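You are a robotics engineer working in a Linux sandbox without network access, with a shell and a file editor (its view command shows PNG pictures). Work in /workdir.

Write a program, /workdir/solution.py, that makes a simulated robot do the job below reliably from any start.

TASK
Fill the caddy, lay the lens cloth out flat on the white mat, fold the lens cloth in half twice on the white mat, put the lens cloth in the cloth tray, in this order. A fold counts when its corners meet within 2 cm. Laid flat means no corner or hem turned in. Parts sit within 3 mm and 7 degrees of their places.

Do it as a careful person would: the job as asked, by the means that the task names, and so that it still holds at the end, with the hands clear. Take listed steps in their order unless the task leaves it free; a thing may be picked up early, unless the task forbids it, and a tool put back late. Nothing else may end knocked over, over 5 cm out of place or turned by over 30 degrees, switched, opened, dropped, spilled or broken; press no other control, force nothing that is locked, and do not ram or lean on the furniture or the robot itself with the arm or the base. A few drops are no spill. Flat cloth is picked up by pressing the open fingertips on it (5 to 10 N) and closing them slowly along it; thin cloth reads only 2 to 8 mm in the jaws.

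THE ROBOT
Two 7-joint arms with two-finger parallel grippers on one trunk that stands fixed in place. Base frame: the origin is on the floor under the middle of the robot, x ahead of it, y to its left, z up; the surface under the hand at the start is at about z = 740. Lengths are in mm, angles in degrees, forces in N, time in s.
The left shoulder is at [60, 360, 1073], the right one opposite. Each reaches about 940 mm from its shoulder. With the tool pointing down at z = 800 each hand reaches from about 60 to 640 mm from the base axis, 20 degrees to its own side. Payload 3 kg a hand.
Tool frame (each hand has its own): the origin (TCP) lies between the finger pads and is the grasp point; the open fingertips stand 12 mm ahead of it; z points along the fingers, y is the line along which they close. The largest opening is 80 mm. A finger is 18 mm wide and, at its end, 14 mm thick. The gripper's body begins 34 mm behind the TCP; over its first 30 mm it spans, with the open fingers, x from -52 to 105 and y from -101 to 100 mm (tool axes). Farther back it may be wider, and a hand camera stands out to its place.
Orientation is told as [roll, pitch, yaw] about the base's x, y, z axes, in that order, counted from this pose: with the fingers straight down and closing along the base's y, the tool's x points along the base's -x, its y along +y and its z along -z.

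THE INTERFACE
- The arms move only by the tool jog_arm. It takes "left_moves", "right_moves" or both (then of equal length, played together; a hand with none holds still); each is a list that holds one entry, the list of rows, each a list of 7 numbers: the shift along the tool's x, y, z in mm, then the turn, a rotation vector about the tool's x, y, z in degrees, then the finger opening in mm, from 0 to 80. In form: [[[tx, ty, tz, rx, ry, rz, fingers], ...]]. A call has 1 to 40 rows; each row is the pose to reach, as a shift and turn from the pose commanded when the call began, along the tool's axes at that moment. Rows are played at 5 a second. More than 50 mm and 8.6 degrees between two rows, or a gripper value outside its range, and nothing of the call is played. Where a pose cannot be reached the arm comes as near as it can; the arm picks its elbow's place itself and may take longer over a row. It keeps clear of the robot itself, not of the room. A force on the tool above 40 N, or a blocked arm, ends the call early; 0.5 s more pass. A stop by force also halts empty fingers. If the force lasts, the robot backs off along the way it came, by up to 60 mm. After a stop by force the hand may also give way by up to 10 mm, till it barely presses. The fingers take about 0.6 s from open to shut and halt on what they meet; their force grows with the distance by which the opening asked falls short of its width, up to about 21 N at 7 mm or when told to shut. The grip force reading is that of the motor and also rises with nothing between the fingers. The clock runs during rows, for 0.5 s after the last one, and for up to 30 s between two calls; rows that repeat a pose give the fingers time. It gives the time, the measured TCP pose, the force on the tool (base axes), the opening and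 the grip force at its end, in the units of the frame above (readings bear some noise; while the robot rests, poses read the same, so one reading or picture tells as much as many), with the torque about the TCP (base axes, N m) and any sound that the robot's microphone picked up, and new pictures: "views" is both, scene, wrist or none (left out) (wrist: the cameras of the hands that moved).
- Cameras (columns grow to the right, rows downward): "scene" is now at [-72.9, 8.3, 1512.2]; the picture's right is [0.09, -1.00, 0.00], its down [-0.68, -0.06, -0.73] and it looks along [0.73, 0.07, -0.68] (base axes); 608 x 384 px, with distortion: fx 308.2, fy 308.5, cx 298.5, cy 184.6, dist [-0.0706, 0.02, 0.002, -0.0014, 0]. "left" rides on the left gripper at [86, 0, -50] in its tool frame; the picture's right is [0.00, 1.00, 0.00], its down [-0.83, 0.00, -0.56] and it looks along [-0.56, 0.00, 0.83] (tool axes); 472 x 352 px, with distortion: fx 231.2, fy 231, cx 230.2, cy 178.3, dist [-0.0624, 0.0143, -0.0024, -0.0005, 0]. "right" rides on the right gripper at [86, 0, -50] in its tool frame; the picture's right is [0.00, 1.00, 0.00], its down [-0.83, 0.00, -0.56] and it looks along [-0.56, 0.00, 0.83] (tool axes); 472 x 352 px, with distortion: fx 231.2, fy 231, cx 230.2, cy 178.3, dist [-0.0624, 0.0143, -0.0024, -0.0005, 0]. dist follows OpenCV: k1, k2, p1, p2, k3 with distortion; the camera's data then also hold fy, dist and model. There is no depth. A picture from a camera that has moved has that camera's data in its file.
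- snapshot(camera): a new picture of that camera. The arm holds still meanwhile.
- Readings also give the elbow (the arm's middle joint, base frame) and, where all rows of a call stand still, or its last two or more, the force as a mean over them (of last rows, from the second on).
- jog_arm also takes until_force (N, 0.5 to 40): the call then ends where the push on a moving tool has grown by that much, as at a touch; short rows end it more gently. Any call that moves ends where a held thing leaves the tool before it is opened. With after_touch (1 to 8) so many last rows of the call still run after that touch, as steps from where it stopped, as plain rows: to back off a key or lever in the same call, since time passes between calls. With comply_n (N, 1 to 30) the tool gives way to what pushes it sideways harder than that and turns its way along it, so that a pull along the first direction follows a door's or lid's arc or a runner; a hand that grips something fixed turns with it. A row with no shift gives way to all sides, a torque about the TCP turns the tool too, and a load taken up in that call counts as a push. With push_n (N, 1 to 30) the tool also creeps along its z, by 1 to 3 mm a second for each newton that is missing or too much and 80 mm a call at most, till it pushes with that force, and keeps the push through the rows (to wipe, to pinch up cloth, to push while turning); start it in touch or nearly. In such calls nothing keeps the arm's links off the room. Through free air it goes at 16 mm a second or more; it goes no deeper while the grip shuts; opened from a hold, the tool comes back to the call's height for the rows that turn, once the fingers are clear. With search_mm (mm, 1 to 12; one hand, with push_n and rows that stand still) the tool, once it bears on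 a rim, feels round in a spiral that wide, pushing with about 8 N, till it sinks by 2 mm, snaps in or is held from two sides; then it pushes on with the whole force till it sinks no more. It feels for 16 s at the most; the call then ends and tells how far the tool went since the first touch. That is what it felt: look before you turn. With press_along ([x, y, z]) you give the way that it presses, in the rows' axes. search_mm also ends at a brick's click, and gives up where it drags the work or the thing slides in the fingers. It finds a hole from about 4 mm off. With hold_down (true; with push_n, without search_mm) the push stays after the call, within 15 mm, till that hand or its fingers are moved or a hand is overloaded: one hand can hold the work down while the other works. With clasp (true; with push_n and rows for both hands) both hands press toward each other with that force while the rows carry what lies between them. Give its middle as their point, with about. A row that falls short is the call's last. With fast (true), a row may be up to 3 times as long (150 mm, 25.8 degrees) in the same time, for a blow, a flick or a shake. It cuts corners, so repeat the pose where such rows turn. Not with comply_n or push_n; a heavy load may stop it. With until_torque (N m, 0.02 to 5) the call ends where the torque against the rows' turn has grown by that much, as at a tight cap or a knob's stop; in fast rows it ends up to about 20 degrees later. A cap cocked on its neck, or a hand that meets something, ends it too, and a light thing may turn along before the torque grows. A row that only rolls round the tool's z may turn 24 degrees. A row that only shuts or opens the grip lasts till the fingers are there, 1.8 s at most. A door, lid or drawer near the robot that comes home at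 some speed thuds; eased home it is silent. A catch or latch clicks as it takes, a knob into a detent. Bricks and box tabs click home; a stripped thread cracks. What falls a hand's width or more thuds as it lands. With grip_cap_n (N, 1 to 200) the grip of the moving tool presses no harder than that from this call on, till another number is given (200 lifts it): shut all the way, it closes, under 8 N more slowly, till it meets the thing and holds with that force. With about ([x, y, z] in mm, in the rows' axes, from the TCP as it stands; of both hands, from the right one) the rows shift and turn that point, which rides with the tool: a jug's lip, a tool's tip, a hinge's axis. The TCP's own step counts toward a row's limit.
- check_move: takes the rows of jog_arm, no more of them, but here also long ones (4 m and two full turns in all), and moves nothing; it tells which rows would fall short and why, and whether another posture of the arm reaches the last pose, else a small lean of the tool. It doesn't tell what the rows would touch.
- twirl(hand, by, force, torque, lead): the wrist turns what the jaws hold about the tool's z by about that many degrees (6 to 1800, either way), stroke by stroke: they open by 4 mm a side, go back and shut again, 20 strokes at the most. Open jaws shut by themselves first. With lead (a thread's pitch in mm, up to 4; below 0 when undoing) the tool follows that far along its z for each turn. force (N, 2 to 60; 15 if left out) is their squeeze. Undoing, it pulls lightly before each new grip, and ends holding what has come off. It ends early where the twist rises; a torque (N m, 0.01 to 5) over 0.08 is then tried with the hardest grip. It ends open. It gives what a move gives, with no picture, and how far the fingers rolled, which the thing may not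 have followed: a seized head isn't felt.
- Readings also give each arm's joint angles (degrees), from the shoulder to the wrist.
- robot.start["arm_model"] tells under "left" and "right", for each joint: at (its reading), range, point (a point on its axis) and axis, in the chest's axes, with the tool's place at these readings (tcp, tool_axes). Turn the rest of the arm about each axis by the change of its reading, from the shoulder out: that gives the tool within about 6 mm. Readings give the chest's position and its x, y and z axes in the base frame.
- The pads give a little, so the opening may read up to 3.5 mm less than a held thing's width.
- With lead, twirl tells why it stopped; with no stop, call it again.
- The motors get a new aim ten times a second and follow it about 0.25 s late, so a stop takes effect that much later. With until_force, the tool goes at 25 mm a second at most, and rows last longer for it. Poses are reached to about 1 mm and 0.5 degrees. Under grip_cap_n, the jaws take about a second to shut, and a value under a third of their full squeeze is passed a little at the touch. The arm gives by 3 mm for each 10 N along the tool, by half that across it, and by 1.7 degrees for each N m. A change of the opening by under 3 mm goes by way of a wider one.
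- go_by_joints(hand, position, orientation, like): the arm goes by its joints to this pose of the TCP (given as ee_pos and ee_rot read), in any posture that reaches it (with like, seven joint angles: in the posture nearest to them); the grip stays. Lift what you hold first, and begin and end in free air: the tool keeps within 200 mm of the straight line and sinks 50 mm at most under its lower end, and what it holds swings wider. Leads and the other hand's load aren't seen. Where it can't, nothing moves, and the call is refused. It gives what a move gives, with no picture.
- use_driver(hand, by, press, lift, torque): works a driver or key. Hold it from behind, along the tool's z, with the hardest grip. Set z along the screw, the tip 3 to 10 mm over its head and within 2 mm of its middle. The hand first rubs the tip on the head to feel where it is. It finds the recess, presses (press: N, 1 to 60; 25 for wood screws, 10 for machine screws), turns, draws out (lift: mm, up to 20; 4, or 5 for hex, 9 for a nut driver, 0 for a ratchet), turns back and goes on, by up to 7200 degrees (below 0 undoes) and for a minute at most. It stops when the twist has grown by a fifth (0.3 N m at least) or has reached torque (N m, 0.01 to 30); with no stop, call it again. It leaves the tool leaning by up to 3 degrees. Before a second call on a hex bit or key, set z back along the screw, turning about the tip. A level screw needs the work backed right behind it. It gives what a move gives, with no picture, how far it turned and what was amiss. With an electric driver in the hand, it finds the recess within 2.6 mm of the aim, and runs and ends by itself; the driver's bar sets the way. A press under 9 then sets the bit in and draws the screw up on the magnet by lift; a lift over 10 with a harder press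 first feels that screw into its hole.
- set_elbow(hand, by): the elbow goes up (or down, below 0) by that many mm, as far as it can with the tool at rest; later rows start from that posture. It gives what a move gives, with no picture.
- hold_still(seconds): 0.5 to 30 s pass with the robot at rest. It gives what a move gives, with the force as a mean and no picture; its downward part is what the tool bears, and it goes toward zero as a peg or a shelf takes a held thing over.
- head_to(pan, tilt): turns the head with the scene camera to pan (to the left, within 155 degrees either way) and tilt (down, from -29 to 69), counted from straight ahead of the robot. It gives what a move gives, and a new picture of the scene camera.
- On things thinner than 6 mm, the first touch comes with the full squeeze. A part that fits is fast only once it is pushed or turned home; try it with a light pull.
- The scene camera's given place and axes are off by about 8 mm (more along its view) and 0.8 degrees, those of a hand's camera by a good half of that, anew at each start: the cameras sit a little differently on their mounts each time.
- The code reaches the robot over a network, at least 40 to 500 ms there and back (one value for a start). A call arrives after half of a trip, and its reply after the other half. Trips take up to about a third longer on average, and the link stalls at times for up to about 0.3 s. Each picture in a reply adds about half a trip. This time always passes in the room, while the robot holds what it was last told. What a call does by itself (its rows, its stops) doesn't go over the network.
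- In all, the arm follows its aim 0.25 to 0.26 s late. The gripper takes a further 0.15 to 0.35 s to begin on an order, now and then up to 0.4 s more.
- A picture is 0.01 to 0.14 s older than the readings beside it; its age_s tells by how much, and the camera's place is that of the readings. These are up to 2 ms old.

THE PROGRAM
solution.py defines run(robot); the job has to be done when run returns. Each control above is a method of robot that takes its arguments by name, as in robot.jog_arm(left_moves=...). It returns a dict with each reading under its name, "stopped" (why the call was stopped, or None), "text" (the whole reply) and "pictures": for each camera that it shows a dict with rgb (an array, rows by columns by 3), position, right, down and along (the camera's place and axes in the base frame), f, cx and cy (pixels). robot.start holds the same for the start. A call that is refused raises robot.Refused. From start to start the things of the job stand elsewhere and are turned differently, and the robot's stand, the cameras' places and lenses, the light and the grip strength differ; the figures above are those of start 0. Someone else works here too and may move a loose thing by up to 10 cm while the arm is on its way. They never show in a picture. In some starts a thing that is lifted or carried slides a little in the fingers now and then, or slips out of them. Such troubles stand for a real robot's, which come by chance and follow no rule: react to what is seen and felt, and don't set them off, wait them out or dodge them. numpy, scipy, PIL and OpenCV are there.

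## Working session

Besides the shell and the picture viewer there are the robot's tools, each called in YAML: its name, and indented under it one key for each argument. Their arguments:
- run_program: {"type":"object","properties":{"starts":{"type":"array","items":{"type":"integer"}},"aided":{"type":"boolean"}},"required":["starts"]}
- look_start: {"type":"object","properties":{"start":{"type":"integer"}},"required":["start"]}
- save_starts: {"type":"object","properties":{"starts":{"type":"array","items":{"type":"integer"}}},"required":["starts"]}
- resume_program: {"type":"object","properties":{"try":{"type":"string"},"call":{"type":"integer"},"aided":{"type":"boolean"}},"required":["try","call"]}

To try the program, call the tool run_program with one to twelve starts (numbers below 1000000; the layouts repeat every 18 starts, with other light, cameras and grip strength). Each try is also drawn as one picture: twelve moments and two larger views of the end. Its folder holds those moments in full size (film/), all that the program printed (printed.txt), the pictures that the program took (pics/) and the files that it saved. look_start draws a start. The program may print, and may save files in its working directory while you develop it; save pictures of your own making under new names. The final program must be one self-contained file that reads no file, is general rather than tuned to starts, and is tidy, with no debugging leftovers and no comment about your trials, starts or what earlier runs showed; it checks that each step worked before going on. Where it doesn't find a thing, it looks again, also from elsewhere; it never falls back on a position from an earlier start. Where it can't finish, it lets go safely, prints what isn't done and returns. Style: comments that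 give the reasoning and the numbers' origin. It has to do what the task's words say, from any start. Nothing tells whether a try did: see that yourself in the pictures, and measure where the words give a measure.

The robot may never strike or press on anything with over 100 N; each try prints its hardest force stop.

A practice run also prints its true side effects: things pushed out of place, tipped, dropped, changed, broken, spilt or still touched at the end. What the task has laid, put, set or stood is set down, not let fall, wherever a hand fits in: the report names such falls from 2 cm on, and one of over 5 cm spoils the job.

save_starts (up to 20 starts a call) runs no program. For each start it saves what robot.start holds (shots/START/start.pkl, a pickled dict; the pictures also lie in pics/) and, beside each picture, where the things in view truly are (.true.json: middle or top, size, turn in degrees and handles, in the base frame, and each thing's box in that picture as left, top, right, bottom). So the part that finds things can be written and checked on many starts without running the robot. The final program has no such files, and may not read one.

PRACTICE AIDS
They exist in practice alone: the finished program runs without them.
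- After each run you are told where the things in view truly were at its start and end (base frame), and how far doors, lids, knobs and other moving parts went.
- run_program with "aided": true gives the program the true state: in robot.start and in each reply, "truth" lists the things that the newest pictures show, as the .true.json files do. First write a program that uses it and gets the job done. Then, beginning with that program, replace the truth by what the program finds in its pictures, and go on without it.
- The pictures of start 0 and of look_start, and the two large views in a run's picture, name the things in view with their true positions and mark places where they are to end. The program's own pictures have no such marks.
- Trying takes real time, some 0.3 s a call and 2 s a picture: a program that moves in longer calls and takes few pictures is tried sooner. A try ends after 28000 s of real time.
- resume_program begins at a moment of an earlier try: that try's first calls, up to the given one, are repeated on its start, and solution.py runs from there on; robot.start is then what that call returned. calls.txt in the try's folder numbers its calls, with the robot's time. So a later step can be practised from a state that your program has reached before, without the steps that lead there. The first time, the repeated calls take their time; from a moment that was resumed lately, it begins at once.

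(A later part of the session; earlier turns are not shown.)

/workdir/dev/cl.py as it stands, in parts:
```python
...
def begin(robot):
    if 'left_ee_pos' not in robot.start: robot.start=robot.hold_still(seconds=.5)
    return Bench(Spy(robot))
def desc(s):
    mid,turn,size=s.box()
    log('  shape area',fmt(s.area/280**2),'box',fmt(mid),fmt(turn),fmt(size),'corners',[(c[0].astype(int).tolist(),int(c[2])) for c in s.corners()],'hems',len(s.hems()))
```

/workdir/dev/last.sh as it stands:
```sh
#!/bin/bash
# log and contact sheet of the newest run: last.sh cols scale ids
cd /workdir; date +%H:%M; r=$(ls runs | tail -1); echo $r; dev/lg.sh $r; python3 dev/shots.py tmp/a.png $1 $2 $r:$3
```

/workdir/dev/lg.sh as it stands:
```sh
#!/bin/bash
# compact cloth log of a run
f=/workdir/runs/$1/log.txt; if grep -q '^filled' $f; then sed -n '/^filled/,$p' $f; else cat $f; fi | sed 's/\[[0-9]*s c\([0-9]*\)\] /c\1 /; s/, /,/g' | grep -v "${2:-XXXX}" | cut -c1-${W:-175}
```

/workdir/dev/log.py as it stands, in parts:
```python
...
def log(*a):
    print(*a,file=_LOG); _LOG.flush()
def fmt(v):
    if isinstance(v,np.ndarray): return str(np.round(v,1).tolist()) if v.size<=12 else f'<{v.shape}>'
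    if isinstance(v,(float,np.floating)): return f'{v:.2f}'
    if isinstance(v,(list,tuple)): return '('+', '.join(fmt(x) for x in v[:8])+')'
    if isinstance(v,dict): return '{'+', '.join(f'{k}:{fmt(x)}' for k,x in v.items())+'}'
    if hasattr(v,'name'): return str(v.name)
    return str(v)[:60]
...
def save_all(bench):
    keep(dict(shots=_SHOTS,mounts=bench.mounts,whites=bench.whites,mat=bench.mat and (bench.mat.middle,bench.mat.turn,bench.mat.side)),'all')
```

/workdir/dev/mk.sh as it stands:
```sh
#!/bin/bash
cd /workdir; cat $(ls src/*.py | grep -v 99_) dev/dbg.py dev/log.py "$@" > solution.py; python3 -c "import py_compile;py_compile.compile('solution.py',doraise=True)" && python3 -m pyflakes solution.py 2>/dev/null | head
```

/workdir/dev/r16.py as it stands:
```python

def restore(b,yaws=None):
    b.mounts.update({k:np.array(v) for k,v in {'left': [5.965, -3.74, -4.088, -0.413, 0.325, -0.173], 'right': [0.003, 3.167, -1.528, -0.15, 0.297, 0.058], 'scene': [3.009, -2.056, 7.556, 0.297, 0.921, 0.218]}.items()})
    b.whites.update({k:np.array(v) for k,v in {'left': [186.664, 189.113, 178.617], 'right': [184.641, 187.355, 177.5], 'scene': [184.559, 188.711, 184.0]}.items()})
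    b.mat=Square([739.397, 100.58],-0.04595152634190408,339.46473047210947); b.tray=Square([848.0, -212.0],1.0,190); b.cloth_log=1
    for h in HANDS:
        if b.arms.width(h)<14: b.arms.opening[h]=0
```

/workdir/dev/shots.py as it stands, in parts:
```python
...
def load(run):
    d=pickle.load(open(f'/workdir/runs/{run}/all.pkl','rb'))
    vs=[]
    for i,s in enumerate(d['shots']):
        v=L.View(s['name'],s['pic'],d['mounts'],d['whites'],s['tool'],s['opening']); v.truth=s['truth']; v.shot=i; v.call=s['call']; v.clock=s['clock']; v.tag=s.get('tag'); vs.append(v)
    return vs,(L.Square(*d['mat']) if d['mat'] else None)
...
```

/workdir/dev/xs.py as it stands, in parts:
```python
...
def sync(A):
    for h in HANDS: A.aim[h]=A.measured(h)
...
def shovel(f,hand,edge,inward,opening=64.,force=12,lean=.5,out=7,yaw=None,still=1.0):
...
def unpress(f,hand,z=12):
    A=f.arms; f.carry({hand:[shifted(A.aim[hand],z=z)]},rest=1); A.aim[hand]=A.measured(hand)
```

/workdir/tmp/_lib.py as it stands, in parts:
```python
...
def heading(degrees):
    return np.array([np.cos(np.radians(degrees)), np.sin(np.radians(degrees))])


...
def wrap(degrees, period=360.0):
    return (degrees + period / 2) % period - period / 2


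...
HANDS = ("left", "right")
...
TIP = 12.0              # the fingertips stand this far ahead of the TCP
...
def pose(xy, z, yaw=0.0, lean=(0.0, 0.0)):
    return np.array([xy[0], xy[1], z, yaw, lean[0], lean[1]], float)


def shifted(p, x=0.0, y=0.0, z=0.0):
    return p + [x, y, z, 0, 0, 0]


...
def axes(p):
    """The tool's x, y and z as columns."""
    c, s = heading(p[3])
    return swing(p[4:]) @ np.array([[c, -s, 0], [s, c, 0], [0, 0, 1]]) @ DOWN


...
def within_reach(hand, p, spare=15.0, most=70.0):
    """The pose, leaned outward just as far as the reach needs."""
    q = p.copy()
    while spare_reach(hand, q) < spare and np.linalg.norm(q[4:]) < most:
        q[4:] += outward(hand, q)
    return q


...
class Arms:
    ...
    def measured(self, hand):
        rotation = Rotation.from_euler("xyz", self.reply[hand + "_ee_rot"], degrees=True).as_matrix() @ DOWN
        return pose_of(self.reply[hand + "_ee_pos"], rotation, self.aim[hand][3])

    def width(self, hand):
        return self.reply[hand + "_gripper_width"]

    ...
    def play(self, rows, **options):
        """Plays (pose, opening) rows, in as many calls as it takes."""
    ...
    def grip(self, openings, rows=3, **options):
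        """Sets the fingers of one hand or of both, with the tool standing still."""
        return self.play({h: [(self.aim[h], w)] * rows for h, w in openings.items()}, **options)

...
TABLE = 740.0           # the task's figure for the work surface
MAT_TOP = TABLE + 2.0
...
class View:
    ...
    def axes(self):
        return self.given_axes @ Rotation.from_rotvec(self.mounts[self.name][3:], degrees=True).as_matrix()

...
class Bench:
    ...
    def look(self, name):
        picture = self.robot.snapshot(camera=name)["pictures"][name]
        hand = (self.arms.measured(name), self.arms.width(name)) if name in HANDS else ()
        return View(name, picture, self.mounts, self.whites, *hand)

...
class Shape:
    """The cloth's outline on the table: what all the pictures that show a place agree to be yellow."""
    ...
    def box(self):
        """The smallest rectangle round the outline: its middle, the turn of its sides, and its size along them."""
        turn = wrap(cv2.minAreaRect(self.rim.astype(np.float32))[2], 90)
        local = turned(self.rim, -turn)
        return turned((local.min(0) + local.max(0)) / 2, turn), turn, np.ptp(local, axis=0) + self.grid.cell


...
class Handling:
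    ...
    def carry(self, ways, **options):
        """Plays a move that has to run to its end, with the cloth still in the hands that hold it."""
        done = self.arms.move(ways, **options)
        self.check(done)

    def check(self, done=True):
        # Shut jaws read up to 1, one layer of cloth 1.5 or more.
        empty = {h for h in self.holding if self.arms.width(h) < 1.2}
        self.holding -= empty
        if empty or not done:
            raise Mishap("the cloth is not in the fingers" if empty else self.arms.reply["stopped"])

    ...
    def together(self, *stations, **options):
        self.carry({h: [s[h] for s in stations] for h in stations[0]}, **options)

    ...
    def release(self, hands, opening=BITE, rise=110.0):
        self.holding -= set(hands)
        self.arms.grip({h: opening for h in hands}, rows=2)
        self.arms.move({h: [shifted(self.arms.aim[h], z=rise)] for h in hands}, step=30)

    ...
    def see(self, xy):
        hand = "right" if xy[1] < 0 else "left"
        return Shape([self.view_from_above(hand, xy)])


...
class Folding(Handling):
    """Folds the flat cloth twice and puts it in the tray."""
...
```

resume_program:
  try: "031_start16"
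  call: 178
  aided: true

```text
start 16: the program ran to its end; ended at 451 s after 29 calls; force stops 0; side effects: none; picture: runs/044_start16/film.png
truly, at the start (base frame, mm): air blower middle [692.0, 411.0, 794.0], turned -64.0 degrees; fluid bottle middle [668.0, 549.0, 782.0], turned -121.0 degrees; swab tube middle [655.0, 301.0, 780.0], turned 85.0 degrees; dust brush middle [741.0, 160.0, 775.0], turned 176.0 degrees; tissue pack middle [695.0, 341.0, 770.0], turned -177.0 degrees; lens cloth middle [609.0, -225.0, 757.0], its own corners [[692.0, -250.0, 741.0], [596.0, -316.0, 752.0], [563.0, -292.0, 741.0], [581.0, -95.0, 764.0]], 33% lying open; white mat top [740.0, 100.0, 742.0], turned -90.0 degrees; clean tray top [851.0, -208.0, 744.0], turned -90.0 degrees; caddy middle [810.0, 415.0, 752.0], turned -90.0 degrees
truly, at the end (base frame, mm): air blower middle [810.0, 508.0, 802.0], turned -64.0 degrees; fluid bottle middle [809.0, 453.0, 790.0], turned -121.0 degrees; swab tube middle [809.0, 406.0, 788.0], turned 85.0 degrees; dust brush middle [810.0, 363.0, 781.0], turned 175.0 degrees; tissue pack middle [809.0, 321.0, 778.0], turned 180.0 degrees; lens cloth middle [656.0, 110.0, 747.0], its own corners [[703.0, 212.0, 746.0], [711.0, 195.0, 743.0], [741.0, 119.0, 743.0], [724.0, 140.0, 743.0]], 32% lying open; white mat top [740.0, 100.0, 742.0], turned -90.0 degrees; clean tray top [851.0, -208.0, 744.0], turned -90.0 degrees
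151
```

```bash
cd /workdir && dev/last.sh 4 0.8 1-8
```

```text
17:19
044_start16
c1 shot 0 left own [[747,-61,743],[749,-59,744],[746,215,743],[747,212,743]] top 752.0 open 0.51
shovel [684.7,164.8,755.8,-0.0,0.6,-0.6] 4.4
   c5 off left [684.7,164.8,767.8,-0.0,0.6,-0.6] [-2.8,-3.5,-6.9,-0.2,-0.3,-0.1] [30.1,45.7,-13.0,101.1,17.3,34.6,6.5]
c7 shot 1 left own [[700,232,756],[719,216,775],[688,257,1008],[705,254,999]] top 1035.0 open 0.1
c9 shot 2 left own [[693,221,754],[720,200,743],[689,66,835],[709,62,824]] top 863.0 open 0.34
c11 shot 3 left own [[693,222,754],[720,200,743],[688,162,752],[709,155,744]] top 790.0 open 0.28
c15 shot 4 left own [[694,222,753],[720,200,743],[712,174,744],[722,160,744]] top 776.0 open 0.29
  shape area 0.27 box [661.0,132.0] 8.13 [148.2,172.6] corners [([604,50],111),([744,62],96),([718,196],136),([696,222],113),([588,190],112)] hems 0
rough [423.1,15]
shovel [669.8,100.1,756.5,7.9,0.6,0.7] 2.3
c20 shot 5 right own [[685,242,745],[714,219,743],[720,172,757],[717,175,756]] top 782.0 open 0.26
   c21 off right [669.8,100.1,768.5,7.9,0.6,0.7] [-3.4,3.2,-6.7,0.1,-0.4,-0.1] [47.8,65.1,-16.4,63.9,19.2,52.8,21.0]
c23 shot 6 right own [[690,232,743],[711,197,743],[718,176,812],[709,187,793]] top 902.0 open 0.13
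c25 shot 7 right own [[704,212,746],[711,195,743],[737,115,743],[723,139,743]] top 782.0 open 0.29
c29 shot 8 left own [[703,212,746],[711,195,743],[741,119,743],[724,140,743]] top 776.0 open 0.32
  shape area 0.30 box [659.3,113.6] 6.58 [158.9,190.0] corners [([598,50],131),([720,26],95),([738,116],130),([700,210],105),([576,190],109)] hems 0
fold2 [450.8,29]
```

View /workdir/tmp/a.png

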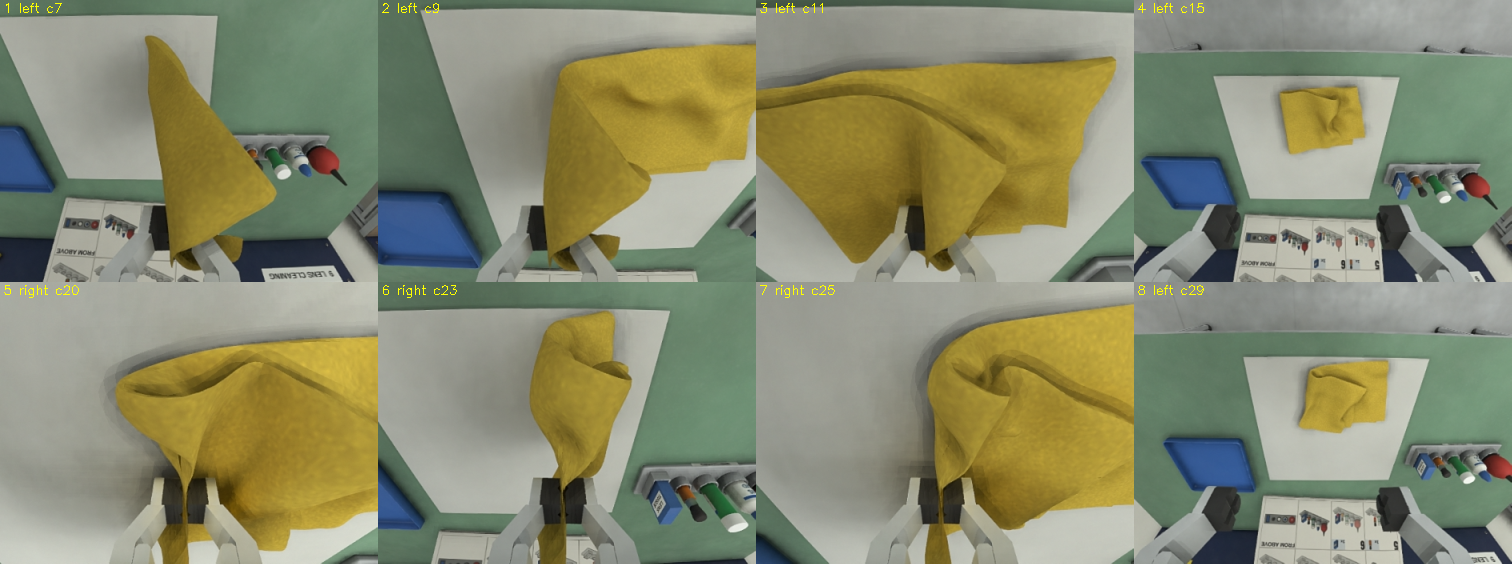

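```bash
cd /workdir && cat >> dev/xs.py <<'E'
def on_edge(xy,z,yaw,lean):
    """pose whose fingertips' lowest edge is at xy,z"""
    p=pose(xy,z,yaw,lean); R=axes(p); side=-np.sign(np.round(R[2,0],2))
    return shifted(p,*-(R@[9*side,0,TIP]))
def down_of(p): return [float(v) for v in axes(p).T@[0,0,-1]]
def press(f,hand,force,rows=6):
    A=f.arms; A.play({hand:[(A.aim[hand],A.opening[hand])]*rows},push_n=force,press_along=down_of(A.aim[hand]))
def close_both(f,opening,hands=HANDS):
    A=f.arms; ws=list(np.arange(opening-4,0,-4))+[0,0,0]
    done=A.play({h:[(A.aim[h],w) for w in ws] for h in hands}); f.holding|=set(hands)
    log('closed',*[f'{h[0]} {fmt(A.measured(h))} w{A.width(h)} F{A.reply[h+"_force"]}' for h in hands]); f.check(done)
E
cat > dev/x17.py <<'E'
def run(robot):
    b=begin(robot); A=b.arms; restore(b)
    try:
        f=Folding(b)
        s=Shape([b.look('left')]); middle, turn, size = s.box(); u=heading(turn); v=heading(turn+90)
        loc=(s.points-middle); band=abs(loc@v)<40; near,far=np.min(loc[band]@u)-1,np.max(loc[band]@u)+1; log(fmt(middle),turn,near,far)
        L=lambda a,z,y=0: on_edge(middle+a*u+y*v,z,turn-180,-6*u)
        R=lambda a,z,y=0: on_edge(middle+a*u+y*v,z,turn+180,38*u)
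        f.together({'left':(L(far-25,900),62),'right':(R(near+4,900),62)},{'left':L(far-25,750),'right':R(near+4,790)},rest=1)
        log('apart',fmt(A.measured('left')-A.aim['left']),fmt(A.measured('right')-A.aim['right']))
        p=A.aim['left']
        A.play({'left':[(p,62)]*6+[(shifted(p,*(-k*u)),62) for k in (4,8,12,16,16)]},push_n=3)
        f.carry({'left':[shifted(A.aim['left'],z=25)]},rest=1); sync(A); b.look('left')
        f.together({'left':L(far+5,750),'right':R(near+4,750)},rest=1); b.look('left')
        press(f,'right',7.5); press(f,'left',7.5); log('pressed',A.reply['left_force'],A.reply['right_force'])
        close_both(f,62); b.look('left'); b.look('right')
        f.together({h: shifted(A.aim[h], z=50) for h in HANDS}, step=15,rest=2); sync(A); b.look('left')
        f.together({h: shifted(A.aim[h], z=120) for h in HANDS}, step=20,rest=3); b.look('left'); log('hang',_CLOCK)
        st=[(180,170),(180,138),(120,105),(25,45),(0,24)]
        f.together(*[{'left':L(far+4,730+z,a-70),'right':R(near+4,730+z,a-70)} for a,z in st],step=30,rest=1); b.look('left')
        f.release(HANDS, 40)
        s=f.see(middle); desc(s); log('fold2',_CLOCK)
    except (Trouble,Mishap) as e: print('TROUBLE',e); b.look('left'); b.look('right')
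    finally: save_all(b); print(round(time.time()-_T0))
E
dev/mk.sh dev/cl.py dev/r16.py dev/xs.py dev/x17.py
```

```text
(no output)
```

resume_program:
  try: "031_start16"
  call: 178
  aided: true

```text
start 16: the program ran to its end; ended at 441 s after 24 calls; force stops 0; side effects: none; picture: runs/045_start16/film.png
truly, at the start (base frame, mm): air blower middle [692.0, 411.0, 794.0], turned -64.0 degrees; fluid bottle middle [668.0, 549.0, 782.0], turned -121.0 degrees; swab tube middle [655.0, 301.0, 780.0], turned 85.0 degrees; dust brush middle [741.0, 160.0, 775.0], turned 176.0 degrees; tissue pack middle [695.0, 341.0, 770.0], turned -177.0 degrees; lens cloth middle [609.0, -225.0, 757.0], its own corners [[692.0, -250.0, 741.0], [596.0, -316.0, 752.0], [563.0, -292.0, 741.0], [581.0, -95.0, 764.0]], 33% lying open; white mat top [740.0, 100.0, 742.0], turned -90.0 degrees; clean tray top [851.0, -208.0, 744.0], turned -90.0 degrees; caddy middle [810.0, 415.0, 752.0], turned -90.0 degrees
truly, at the end (base frame, mm): air blower middle [810.0, 508.0, 802.0], turned -64.0 degrees; fluid bottle middle [809.0, 453.0, 790.0], turned -121.0 degrees; swab tube middle [809.0, 406.0, 788.0], turned 85.0 degrees; dust brush middle [810.0, 363.0, 781.0], turned 175.0 degrees; tissue pack middle [809.0, 321.0, 778.0], turned 180.0 degrees; lens cloth middle [652.0, 82.0, 752.0], its own corners [[650.0, 131.0, 743.0], [749.0, 126.0, 743.0], [755.0, 124.0, 743.0], [600.0, 175.0, 743.0]], 35% lying open; white mat top [740.0, 100.0, 742.0], turned -90.0 degrees; clean tray top [851.0, -208.0, 744.0], turned -90.0 degrees
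121
```

```bash
cd /workdir && dev/last.sh 4 0.8 1-8
```

```text
17:25
045_start16
c1 shot 0 left own [[747,-61,743],[749,-59,744],[746,215,743],[747,212,743]] top 752.0 open 0.51
[683.0,78.0] 0.0 -70.0 70.0
apart [0.6,1.6,0.8,0.2,0.3,0.1] [0.9,1.2,0.2,-0.5,0.0,-0.2]
c6 shot 1 left own [[747,-61,743],[749,-59,744],[746,215,743],[747,212,743]] top 752.0 open 0.51
c8 shot 2 left own [[747,-61,743],[749,-59,744],[746,215,743],[747,212,743]] top 752.0 open 0.51
pressed [-0.1,0.3,8.1] [0.5,-0.3,6.2]
closed l [752.3,77.8,756.2,-180.2,-5.7,-0.1] w1.9 F[0.5,0.3,7.1] r [616.6,77.6,758.2,180.1,38.4,-0.0] w1.5 F[2.0,-1.0,6.6]
c12 shot 3 left own [[739,-59,743],[753,-36,743],[758,190,743],[743,213,743]] top 764.0 open 0.49
c13 shot 4 right own [[739,-59,743],[753,-36,743],[758,190,743],[743,213,743]] top 764.0 open 0.49
c15 shot 5 left own [[732,-50,743],[748,-27,743],[762,175,743],[743,206,743]] top 807.0 open 0.45
c17 shot 6 left own [[661,52,743],[741,68,788],[751,80,791],[642,129,743]] top 926.0 open 0.17
hang [426.1,17]
c19 shot 7 left own [[649,127,743],[749,126,743],[755,124,743],[600,175,743]] top 784.0 open 0.33
c24 shot 8 left own [[650,131,743],[749,126,743],[755,124,743],[600,175,743]] top 786.0 open 0.35
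  shape area 0.31 box [661.6,75.1] -15.26 [216.4,158.6] corners [([618,12],140),([748,-10],102),([754,120],111),([600,172],111),([566,132],115)] hems 0
fold2 [440.8,24]
```

View /workdir/tmp/a.png

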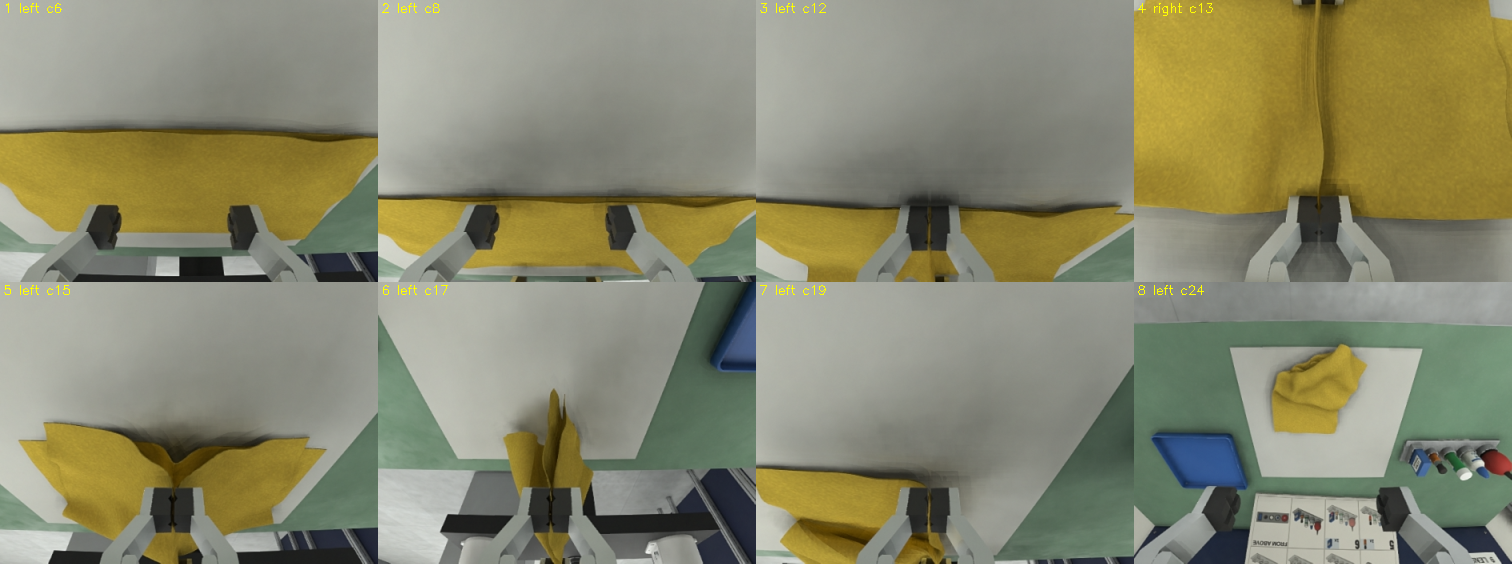

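```bash
cd /workdir && cat > dev/x17.py <<'E'
def run(robot):
    b=begin(robot); A=b.arms; restore(b)
    try:
        f=Folding(b)
        s=Shape([b.look('left')]); middle, turn, size = s.box(); u=heading(turn); v=heading(turn+90)
        near,far=-70,69
        L=lambda a,z,y=0,t=14: on_edge(middle+a*u+y*v,z,turn-180,-t*u)
        R=lambda a,z,y=0: on_edge(middle+a*u+y*v,z,turn+180,38*u)
        f.together({'left':(L(far+10,900,0,1),62),'right':(R(near+4,900),62)},{'left':L(far+10,749,0,1),'right':R(near+4,750)},rest=1)
        sync(A); press(f,'right',7.5)
        p=A.aim['left']; e=p-L(far+10,749,0,1)
        rows=[p]*6+[L(far+10-k,749,0,1)+e for k in (4,8,12,16,16)]+[L(far-6,749,0,t)+e for t in (4,7,10,14,14,14)]
        A.play({'left':[(q,62) for q in rows]},push_n=6); b.look('left'); b.look('right')
        log('pressed',A.reply['left_force'],A.reply['right_force'])
        close_both(f,62); b.look('left'); b.look('right')
        f.together({h: shifted(A.aim[h], z=50) for h in HANDS}, step=15,rest=2); sync(A); b.look('left')
        f.together({h: shifted(A.aim[h], z=120) for h in HANDS}, step=20,rest=3); b.look('left'); log('hang',_CLOCK)
        st=[(180,170),(180,138),(120,105),(25,45),(0,24)]
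        f.together(*[{'left':L(far-6,730+z,a-70),'right':R(near+4,730+z,a-70)} for a,z in st],step=30,rest=1); b.look('left')
        f.release(HANDS, 40)
        s=f.see(middle); desc(s); log('fold2',_CLOCK)
    except (Trouble,Mishap) as e: print('TROUBLE',e); b.look('left'); b.look('right')
    finally: save_all(b); print(round(time.time()-_T0))
E
dev/mk.sh dev/cl.py dev/r16.py dev/xs.py dev/x17.py
```

```text
(no output)
```

resume_program:
  try: "031_start16"
  call: 178
  aided: true

```text
start 16: the program ran to its end; ended at 417 s after 10 calls; force stops 0; side effects: clean cloth is still touched; picture: runs/046_start16/film.png
truly, at the start (base frame, mm): air blower middle [692.0, 411.0, 794.0], turned -64.0 degrees; fluid bottle middle [668.0, 549.0, 782.0], turned -121.0 degrees; swab tube middle [655.0, 301.0, 780.0], turned 85.0 degrees; dust brush middle [741.0, 160.0, 775.0], turned 176.0 degrees; tissue pack middle [695.0, 341.0, 770.0], turned -177.0 degrees; lens cloth middle [609.0, -225.0, 757.0], its own corners [[692.0, -250.0, 741.0], [596.0, -316.0, 752.0], [563.0, -292.0, 741.0], [581.0, -95.0, 764.0]], 33% lying open; white mat top [740.0, 100.0, 742.0], turned -90.0 degrees; clean tray top [851.0, -208.0, 744.0], turned -90.0 degrees; caddy middle [810.0, 415.0, 752.0], turned -90.0 degrees
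truly, at the end (base frame, mm): lens cloth middle [687.0, 78.0, 747.0], its own corners [[755.0, -41.0, 743.0], [748.0, -36.0, 744.0], [746.0, 194.0, 744.0], [752.0, 196.0, 743.0]], 44% lying open; white mat top [740.0, 100.0, 742.0], turned -90.0 degrees; cloth tray middle [851.0, -208.0, 750.0], turned -90.0 degrees; leaflet middle [1092.0, 103.0, 873.0], turned -94.0 degrees
TROUBLE stopped in row 15 (right hand): the held thing left the tool; the commanded pose is now the measured one
62
```

```bash
cd /workdir && dev/last.sh 4 0.8 1-8
```

```text
17:28
046_start16
c1 shot 0 left own [[747,-61,743],[749,-59,744],[746,215,743],[747,212,743]] top 752.0 open 0.51
c6 shot 1 left own [[747,-61,743],[746,-55,744],[745,213,743],[747,212,743]] top 755.0 open 0.51
c7 shot 2 right own [[747,-61,743],[746,-55,744],[745,213,743],[747,212,743]] top 755.0 open 0.51
pressed [2.4,0.9,6.5] [-0.8,-1.9,6.0]
c8 !! jog_arm stopped: stopped in row 15 (right hand): the held thing left the tool; the commanded pose is now the measured one
closed l [741.4,77.4,757.8,-180.0,-13.6,-0.1] w2.8 F[-1.0,-0.1,2.7] r [618.5,78.9,758.5,179.8,38.2,-0.1] w2.3 F[-0.6,0.3,1.1]
c9 shot 3 left own [[755,-41,743],[748,-36,744],[746,194,744],[752,196,743]] top 769.0 open 0.44
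c10 shot 4 right own [[755,-41,743],[748,-36,744],[746,194,744],[752,196,743]] top 769.0 open 0.44
```

View /workdir/tmp/a.png

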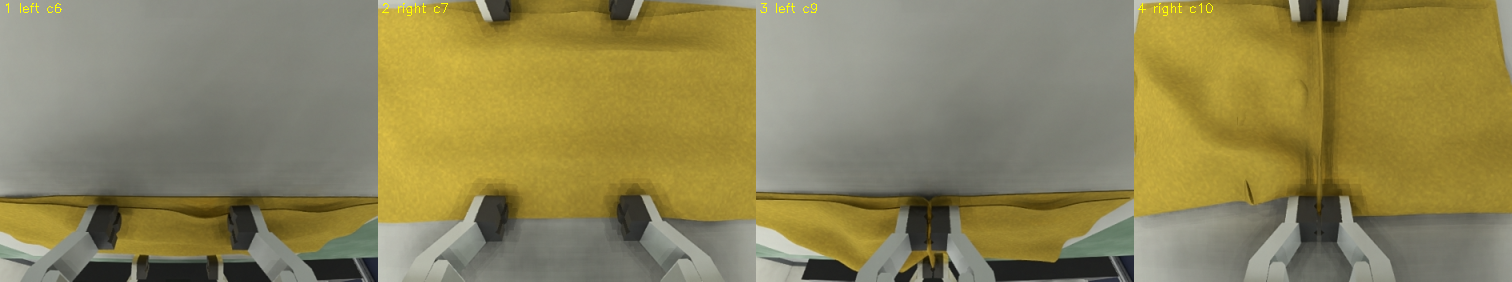

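```bash
cd /workdir && python3 - <<'E'
s=open('dev/xs.py').read()
s=s.replace("for h in hands}); f.holding|=set(hands)\n","for h in hands}); f.holding|=set(hands)\n    if not done: done=A.grip({h:0 for h in hands},rows=2)\n")
open('dev/xs.py','w').write(s)
E
dev/mk.sh dev/cl.py dev/r16.py dev/xs.py dev/x17.py
```

```text
(no output)
```

resume_program:
  try: "031_start16"
  call: 178
  aided: true

```text
start 16: the program ran to its end; ended at 437 s after 21 calls; force stops 0; side effects: none; picture: runs/047_start16/film.png
truly, at the start (base frame, mm): air blower middle [692.0, 411.0, 794.0], turned -64.0 degrees; fluid bottle middle [668.0, 549.0, 782.0], turned -121.0 degrees; swab tube middle [655.0, 301.0, 780.0], turned 85.0 degrees; dust brush middle [741.0, 160.0, 775.0], turned 176.0 degrees; tissue pack middle [695.0, 341.0, 770.0], turned -177.0 degrees; lens cloth middle [609.0, -225.0, 757.0], its own corners [[692.0, -250.0, 741.0], [596.0, -316.0, 752.0], [563.0, -292.0, 741.0], [581.0, -95.0, 764.0]], 33% lying open; white mat top [740.0, 100.0, 742.0], turned -90.0 degrees; clean tray top [851.0, -208.0, 744.0], turned -90.0 degrees; caddy middle [810.0, 415.0, 752.0], turned -90.0 degrees
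truly, at the end (base frame, mm): air blower middle [810.0, 508.0, 802.0], turned -64.0 degrees; fluid bottle middle [809.0, 453.0, 790.0], turned -121.0 degrees; swab tube middle [809.0, 406.0, 788.0], turned 85.0 degrees; dust brush middle [810.0, 363.0, 781.0], turned 175.0 degrees; tissue pack middle [809.0, 321.0, 778.0], turned 180.0 degrees; lens cloth middle [682.0, 65.0, 746.0], its own corners [[742.0, 126.0, 744.0], [741.0, 115.0, 743.0], [744.0, 136.0, 744.0], [745.0, 140.0, 743.0]], 28% lying open; white mat top [740.0, 100.0, 742.0], turned -90.0 degrees; clean tray top [851.0, -208.0, 744.0], turned -90.0 degrees
92
```

```bash
cd /workdir && dev/last.sh 4 0.8 5-8 | tail -14
```

```text
c7 shot 2 right own [[747,-61,743],[744,-56,744],[744,212,744],[747,212,743]] top 753.0 open 0.51
pressed [1.4,2.0,7.0] [-0.1,-1.3,6.5]
closed l [742.4,78.3,757.2,-180.1,-13.5,0.0] w2.2 F[0.2,1.1,7.9] r [618.0,78.5,758.1,179.8,38.3,-0.3] w1.9 F[2.6,-0.6,3.2]
c9 shot 3 left own [[754,-41,743],[744,-39,744],[749,195,744],[754,195,743]] top 765.0 open 0.45
c10 shot 4 right own [[754,-41,743],[744,-39,744],[749,195,744],[754,195,743]] top 765.0 open 0.45
c12 shot 5 left own [[754,-25,743],[745,-23,744],[746,181,744],[752,184,743]] top 812.0 open 0.4
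c14 shot 6 left own [[740,85,792],[736,57,797],[741,106,804],[741,93,792]] top 932.0 open 0.13
hang [422.2,14]
   c15 off left [740.2,8.0,767.8,-180.0,-14.0,0.0] [-1.1,18.3,15.8,0.0,0.0,-0.0] [21.9,81.5,10.2,26.0,-4.3,85.5,-154.6]
   c15 off right [616.7,8.0,769.0,180.0,38.0,0.0] [-0.9,13.0,10.0,-0.3,-0.1,0.1] [68.4,51.8,-39.0,110.0,-45.5,-2.8,-84.7]
c16 shot 7 left own [[742,126,744],[741,115,743],[744,133,745],[745,140,743]] top 790.0 open 0.24
c21 shot 8 left own [[742,126,744],[741,115,743],[744,136,744],[745,140,743]] top 765.0 open 0.28
  shape area 0.26 box [680.8,65.3] 4.09 [146.5,151.3] corners [([620,-4],116),([744,-4],121),([738,140],118),([614,132],114)] hems 0
fold2 [436.8,21]
```

View /workdir/tmp/a.png

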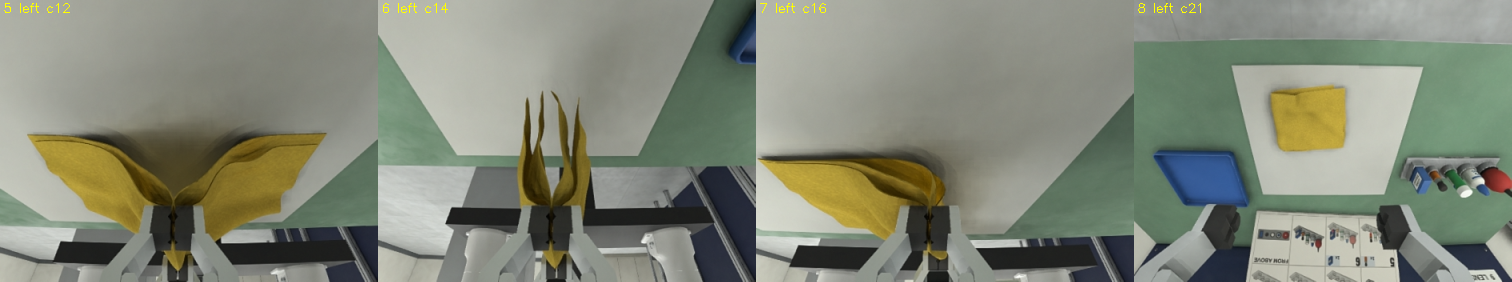

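```bash
cd /workdir && python3 - <<'E'
import pickle
s=pickle.load(open('shots/0/start.pkl','rb'))
for h in ('left','right'): print([j['range'] for j in s['arm_model'][h]['joints']] if 'joints' in s['arm_model'][h] else s['arm_model'][h].keys())
E
grep -n "" runs/047_start16/calls.txt | sed -n '184,196p'
cat > dev/x18.py <<'E'
def run(robot):
    b=begin(robot); A=b.arms; restore(b)
    try:
        f=Folding(b); f.holding=set(HANDS); A.aim['left'][3]=-180+wrap(A.aim['left'][3]+180); A.aim['right'][3]=180+wrap(A.aim['right'][3]-180)
        u=np.array([1.,0]); x0=588
        L=lambda y,z: on_edge((x0+129,y),MAT_TOP+z,-180,-14*u)
        R=lambda y,z: on_edge((x0,y),MAT_TOP+z,180,38*u)
        ye=30
        st=[(180,158),(180,126),(120,93),(25,33),(0,10)]
        f.together(*[{'left':L(ye+a,z),'right':R(ye+a,z)} for a,z in st],step=30,rest=1); b.look('left')
        f.holding=set()
        A.play({h:[(F(ye-d,10),w) for d,w in ((0,10),(0,20),(8,30),(18,40),(28,50),(38,50),(45,50),(45,50))] for h,F in (('left',L),('right',R))}); b.look('left')
        f.together({h:shifted(A.aim[h],z=80) for h in HANDS})
        s=f.see(np.array([660.,90])); desc(s); log('fold2',_CLOCK)
    except (Trouble,Mishap) as e: print('TROUBLE',e); b.look('left'); b.look('right')
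    finally: save_all(b); print(round(time.time()-_T0))
E
dev/mk.sh dev/cl.py dev/r16.py dev/xs.py dev/x18.py
```

```text
dict_keys(['at', 'range', 'point', 'axis', 'slides', 'tcp', 'tool_axes'])
dict_keys(['at', 'range', 'point', 'axis', 'slides', 'tcp', 'tool_axes'])
184:184 409.9 s snapshot
185:185 410.2 s snapshot
186:186 416.9 s jog_arm
187:187 417.1 s snapshot
188:188 417.4 s snapshot
189:189 419.4 s jog_arm
190:190 419.6 s snapshot
191:191 422.2 s jog_arm
192:192 422.4 s snapshot
193:193 426.1 s jog_arm
194:194 426.4 s snapshot
195:195 428.0 s jog_arm
196:196 429.7 s jog_arm
```

resume_program:
  try: "047_start16"
  call: 192
  aided: true

```text
start 16: the program ran to its end; ended at 449 s after 8 calls; force stops 0; side effects: none; picture: runs/048_start16/film.png
truly, at the start (base frame, mm): air blower middle [692.0, 411.0, 794.0], turned -64.0 degrees; fluid bottle middle [668.0, 549.0, 782.0], turned -121.0 degrees; swab tube middle [655.0, 301.0, 780.0], turned 85.0 degrees; dust brush middle [741.0, 160.0, 775.0], turned 176.0 degrees; tissue pack middle [695.0, 341.0, 770.0], turned -177.0 degrees; lens cloth middle [609.0, -225.0, 757.0], its own corners [[692.0, -250.0, 741.0], [596.0, -316.0, 752.0], [563.0, -292.0, 741.0], [581.0, -95.0, 764.0]], 33% lying open; white mat top [740.0, 100.0, 742.0], turned -90.0 degrees; clean tray top [851.0, -208.0, 744.0], turned -90.0 degrees; caddy middle [810.0, 415.0, 752.0], turned -90.0 degrees
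truly, at the end (base frame, mm): air blower middle [810.0, 508.0, 802.0], turned -64.0 degrees; fluid bottle middle [809.0, 453.0, 790.0], turned -121.0 degrees; swab tube middle [809.0, 406.0, 788.0], turned 85.0 degrees; dust brush middle [810.0, 363.0, 781.0], turned 175.0 degrees; tissue pack middle [809.0, 321.0, 778.0], turned 180.0 degrees; lens cloth middle [655.0, 79.0, 746.0], its own corners [[714.0, 142.0, 743.0], [710.0, 133.0, 743.0], [723.0, 140.0, 745.0], [724.0, 147.0, 744.0]], 28% lying open; white mat top [740.0, 100.0, 742.0], turned -90.0 degrees; clean tray top [851.0, -208.0, 744.0], turned -90.0 degrees
136
```

```bash
cd /workdir && dev/last.sh 4 0.8 0-3 | tail -14
```

```text
17:34
048_start16
c2 shot 0 left own [[715,142,743],[710,133,743],[721,143,745],[723,148,744]] top 776.0 open 0.25
c4 shot 1 left own [[714,142,743],[710,133,743],[723,139,745],[724,147,744]] top 765.0 open 0.28
c8 shot 2 left own [[714,142,743],[710,133,743],[723,140,745],[724,147,744]] top 765.0 open 0.28
  shape area 0.26 box [649.0,79.0] -1.36 [150.3,149.5] corners [([588,18],116),([716,4],103),([722,144],113),([592,148],124)] hems 0
fold2 [449.0,8]
```

View /workdir/tmp/a.png

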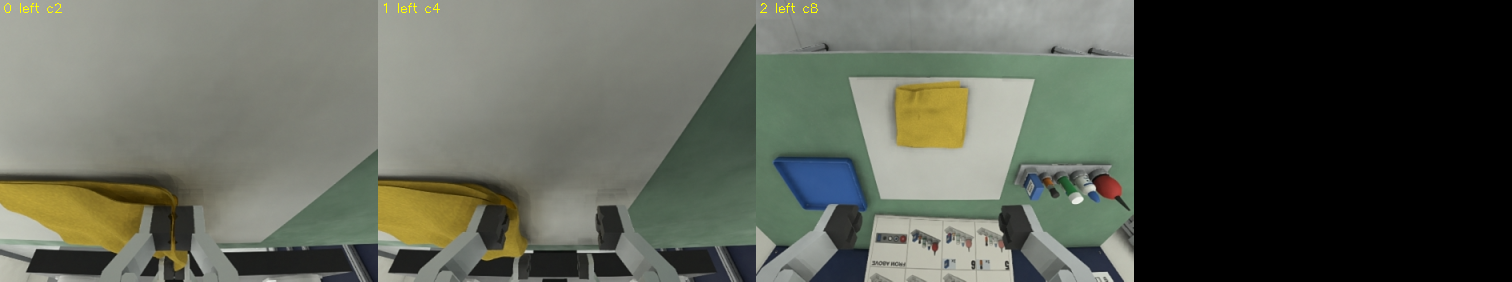

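```bash
cd /workdir && python3 - <<'E'
import pickle,json,glob,numpy as np
s=pickle.load(open('shots/0/start.pkl','rb'))
for h in ('left','right'): print(s['arm_model'][h]['range'])
for k in range(18):
    T={}
    for f in glob.glob(f'shots/{k}/**/*.true.json',recursive=True):
        d=json.load(open(f)); d=d if isinstance(d,list) else d.get('things',d.get('truth'))
        for t in d: T[t['name']]=t
    g=lambda n:(T[n].get('middle') or T[n].get('top'))[:2] if n in T else None
    tr=g('cloth tray') or g('clean tray'); n='cloth tray' if 'cloth tray' in T else 'clean tray'
    print(k,'mat',g('white mat'),'tray',tr,T[n].get('turn_deg',T[n].get('turn')),'d',int(np.hypot(tr[0]-60,tr[1]+360)),'az',int(np.degrees(np.arctan2(tr[1]+360,tr[0]-60))),'cloth',g('lens cloth'))
print(T[n])
E
```

```text
[[-164.0, 164.0], [-99.0, 99.0], [-164.0, 164.0], [6.0, 174.0], [-164.0, 164.0], [-33.0, 179.0], [-209.0, 119.0]]
[[-164.0, 164.0], [-99.0, 99.0], [-164.0, 164.0], [6.0, 174.0], [-164.0, 164.0], [-33.0, 179.0], [-209.0, 119.0]]Traceback (most recent call last):
  File "<stdin>", line 10, in <module>
  File "<stdin>", line 9, in <lambda>
TypeError: 'NoneType' object is not subscriptable
```

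```bash
cd /workdir && python3 - <<'E'
import pickle,json,glob,numpy as np
for k in range(18):
    T={}
    for f in glob.glob(f'shots/{k}/**/*.true.json',recursive=True):
        d=json.load(open(f)); d=d if isinstance(d,list) else d.get('things',d.get('truth'))
        for t in d: T[t['name']]=t
    def g(n):
        for key,v in T.get(n,{}).items():
            if isinstance(v,list) and len(v)==3 and ('mid' in key or 'top' in key or 'cent' in key): return [int(x) for x in v[:2]]
    n='cloth tray' if 'cloth tray' in T else 'clean tray'; tr=g(n)
    print(k,'mat',g('white mat'),'tray',tr,[v for key,v in T[n].items() if 'turn' in key],'d',int(np.hypot(tr[0]-60,tr[1]+360)),'az',int(np.degrees(np.arctan2(tr[1]+360,tr[0]-60))),'cloth',g('lens cloth'))
E
```

```text
0 mat [740, 100] tray [850, -239] [] d 799 az 8 cloth [636, -218]
1 mat [740, -200] tray [943, -471] [] d 889 az -7 cloth [607, -513]
2 mat [740, 100] tray [918, -220] [] d 869 az 9 cloth [609, -196]
3 mat [740, 200] tray [893, -94] [] d 874 az 17 cloth [578, -101]
4 mat [740, 200] tray [899, -131] [] d 869 az 15 cloth [563, -119]
5 mat [740, 200] tray [903, -111] [] d 879 az 16 cloth [632, -142]
6 mat [740, 200] tray [896, -119] [] d 870 az 16 cloth [599, -106]
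7 mat [740, 200] tray [863, -103] [] d 843 az 17 cloth [599, -154]
8 mat [740, 100] tray [931, -208] [] d 884 az 9 cloth [613, -206]
9 mat [740, 200] tray [885, -116] [] d 860 az 16 cloth [603, -108]
10 mat [740, 100] tray [924, -215] [] d 876 az 9 cloth [613, -196]
11 mat [740, 100] tray [909, -223] [] d 859 az 9 cloth [574, -183]
12 mat [740, 100] tray [893, -227] [] d 843 az 9 cloth [592, -195]
13 mat [740, 250] tray [836, -68] [] d 829 az 20 cloth [558, -72]
14 mat [740, 200] tray [925, -114] [] d 899 az 15 cloth [612, -78]
15 mat [740, 100] tray [854, -208] [] d 808 az 10 cloth [619, -207]
16 mat [740, 100] tray [851, -208] [] d 805 az 10 cloth [609, -225]
17 mat [740, 200] tray [866, -139] [] d 835 az 15 cloth [597, -124]
```

```bash
cd /workdir && cat > dev/x19.py <<'E'
K=dict(opening=46,force=7,lean=2.0,out=6)
def run(robot):
    b=begin(robot); A=b.arms; restore(b)
    try:
        f=Folding(b); hand='right'; A.aim['left'][3]=wrap(A.aim['left'][3]); 
        s=Shape([b.look('left')]); middle, turn, size = s.box(); u=heading(turn); v=heading(turn+90)
        band=abs((s.points-middle)@u)<12; edge=middle+(np.min((s.points[band]-middle)@v)-1)*v; log(fmt(edge))
        f.together({'left':(pose(middle+[-150,-20],815,0,(55,0)),80),'right':(pose((600,-250),950,180),80)},rest=2); b.look('left')
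        f.together({'left':pose(middle+[-170,150],900,-30,(40,-20))})
        shovel(f,hand,edge,v,yaw=180+turn,**K); b.look(hand); unpress(f,hand)
        T=b.tray.middle; end=T+[0,-48]
        at=lambda a,z: on_edge(end+[0,a],TABLE+z,180,(24,0))
        f.carry({hand:[shifted(A.aim[hand],y=15,z=60),shifted(A.aim[hand],y=50,z=140)]},step=20,rest=3); b.look(hand); b.look('left')
        f.carry({hand:[at(230,150)]},step=25,turn=4,rest=3); b.look(hand)
        f.carry({hand:[at(230,120),at(160,85),at(60,55),at(20,30),at(0,15)]},step=15,rest=1); b.look(hand)
        f.holding=set()
        A.play({hand:[(at(-d,15),w) for d,w in ((0,8),(0,16),(4,24),(9,30),(14,34),(18,34),(18,34))]})
        f.together({hand:shifted(A.aim[hand],z=80)}); f.together({hand:(within_reach(hand,pose(T-[60,0],950,180)),80)},rest=1); b.look(hand); log('tray',_CLOCK)
    except (Trouble,Mishap) as e: print('TROUBLE',e); b.look('left'); b.look('right')
    finally: save_all(b); print(round(time.time()-_T0))
E
dev/mk.sh dev/cl.py dev/r16.py dev/xs.py dev/x19.py; tail -1 runs/048_start16/calls.txt
```

```text
200 449.2 s snapshot
```

resume_program:
  try: "048_start16"
  call: 200
  aided: true

```text
start 16: the program ran to its end; ended at 486 s after 20 calls; force stops 0; side effects: none; picture: runs/049_start16/film.png
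truly, at the start (base frame, mm): air blower middle [692.0, 411.0, 794.0], turned -64.0 degrees; fluid bottle middle [668.0, 549.0, 782.0], turned -121.0 degrees; swab tube middle [655.0, 301.0, 780.0], turned 85.0 degrees; dust brush middle [741.0, 160.0, 775.0], turned 176.0 degrees; tissue pack middle [695.0, 341.0, 770.0], turned -177.0 degrees; lens cloth middle [609.0, -225.0, 757.0], its own corners [[692.0, -250.0, 741.0], [596.0, -316.0, 752.0], [563.0, -292.0, 741.0], [581.0, -95.0, 764.0]], 33% lying open; white mat top [740.0, 100.0, 742.0], turned -90.0 degrees; clean tray top [851.0, -208.0, 744.0], turned -90.0 degrees; caddy middle [810.0, 415.0, 752.0], turned -90.0 degrees
truly, at the end (base frame, mm): air blower middle [810.0, 508.0, 802.0], turned -64.0 degrees; fluid bottle middle [809.0, 453.0, 790.0], turned -121.0 degrees; swab tube middle [809.0, 406.0, 788.0], turned 85.0 degrees; dust brush middle [810.0, 363.0, 781.0], turned 175.0 degrees; tissue pack middle [809.0, 321.0, 778.0], turned 180.0 degrees; lens cloth middle [857.0, -233.0, 752.0], its own corners [[909.0, -166.0, 745.0], [842.0, -175.0, 745.0], [935.0, -191.0, 746.0], [930.0, -167.0, 745.0]], 24% lying open; white mat top [740.0, 100.0, 742.0], turned -90.0 degrees; clean tray top [851.0, -219.0, 744.0], turned -90.0 degrees; cloth tray middle [851.0, -219.0, 750.0], turned -90.0 degrees
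188
```

```bash
cd /workdir && dev/last.sh 4 0.8 1-8 | tail -14
```

```text
17:39
049_start16
c1 shot 0 left own [[714,142,743],[710,133,743],[723,140,745],[724,147,744]] top 765.0 open 0.28
[651.0,7.0]
c3 shot 1 left own [[714,142,743],[710,133,743],[723,140,745],[724,147,744]] top 765.0 open 0.28
   c4 off left [481.0,227.0,900.0,-30.0,40.0,-20.0] [14.9,-145.4,-70.6,25.7,12.6,17.4] [105.0,59.6,-58.6,149.7,3.2,-32.9,67.7]
shovel [653.9,45.3,756.3,180.3,0.5,1.9] 2.5
c8 shot 2 right own [[711,149,743],[711,135,742],[721,145,745],[720,156,743]] top 772.0 open 0.24
c11 shot 3 right own [[703,100,780],[690,81,775],[724,96,800],[712,101,771]] top 918.0 open 0.1
c12 shot 4 left own [[703,100,779],[690,81,775],[724,97,800],[712,101,771]] top 918.0 open 0.1
c14 shot 5 right own [[932,-45,799],[882,-81,784],[943,-52,828],[942,-48,795]] top 925.0 open 0.1
c16 shot 6 right own [[908,-158,745],[841,-166,745],[932,-184,745],[928,-159,745]] top 790.0 open 0.23
c20 shot 7 right own [[909,-166,745],[842,-175,745],[935,-191,746],[930,-167,745]] top 781.0 open 0.24
tray [485.8,20]
```

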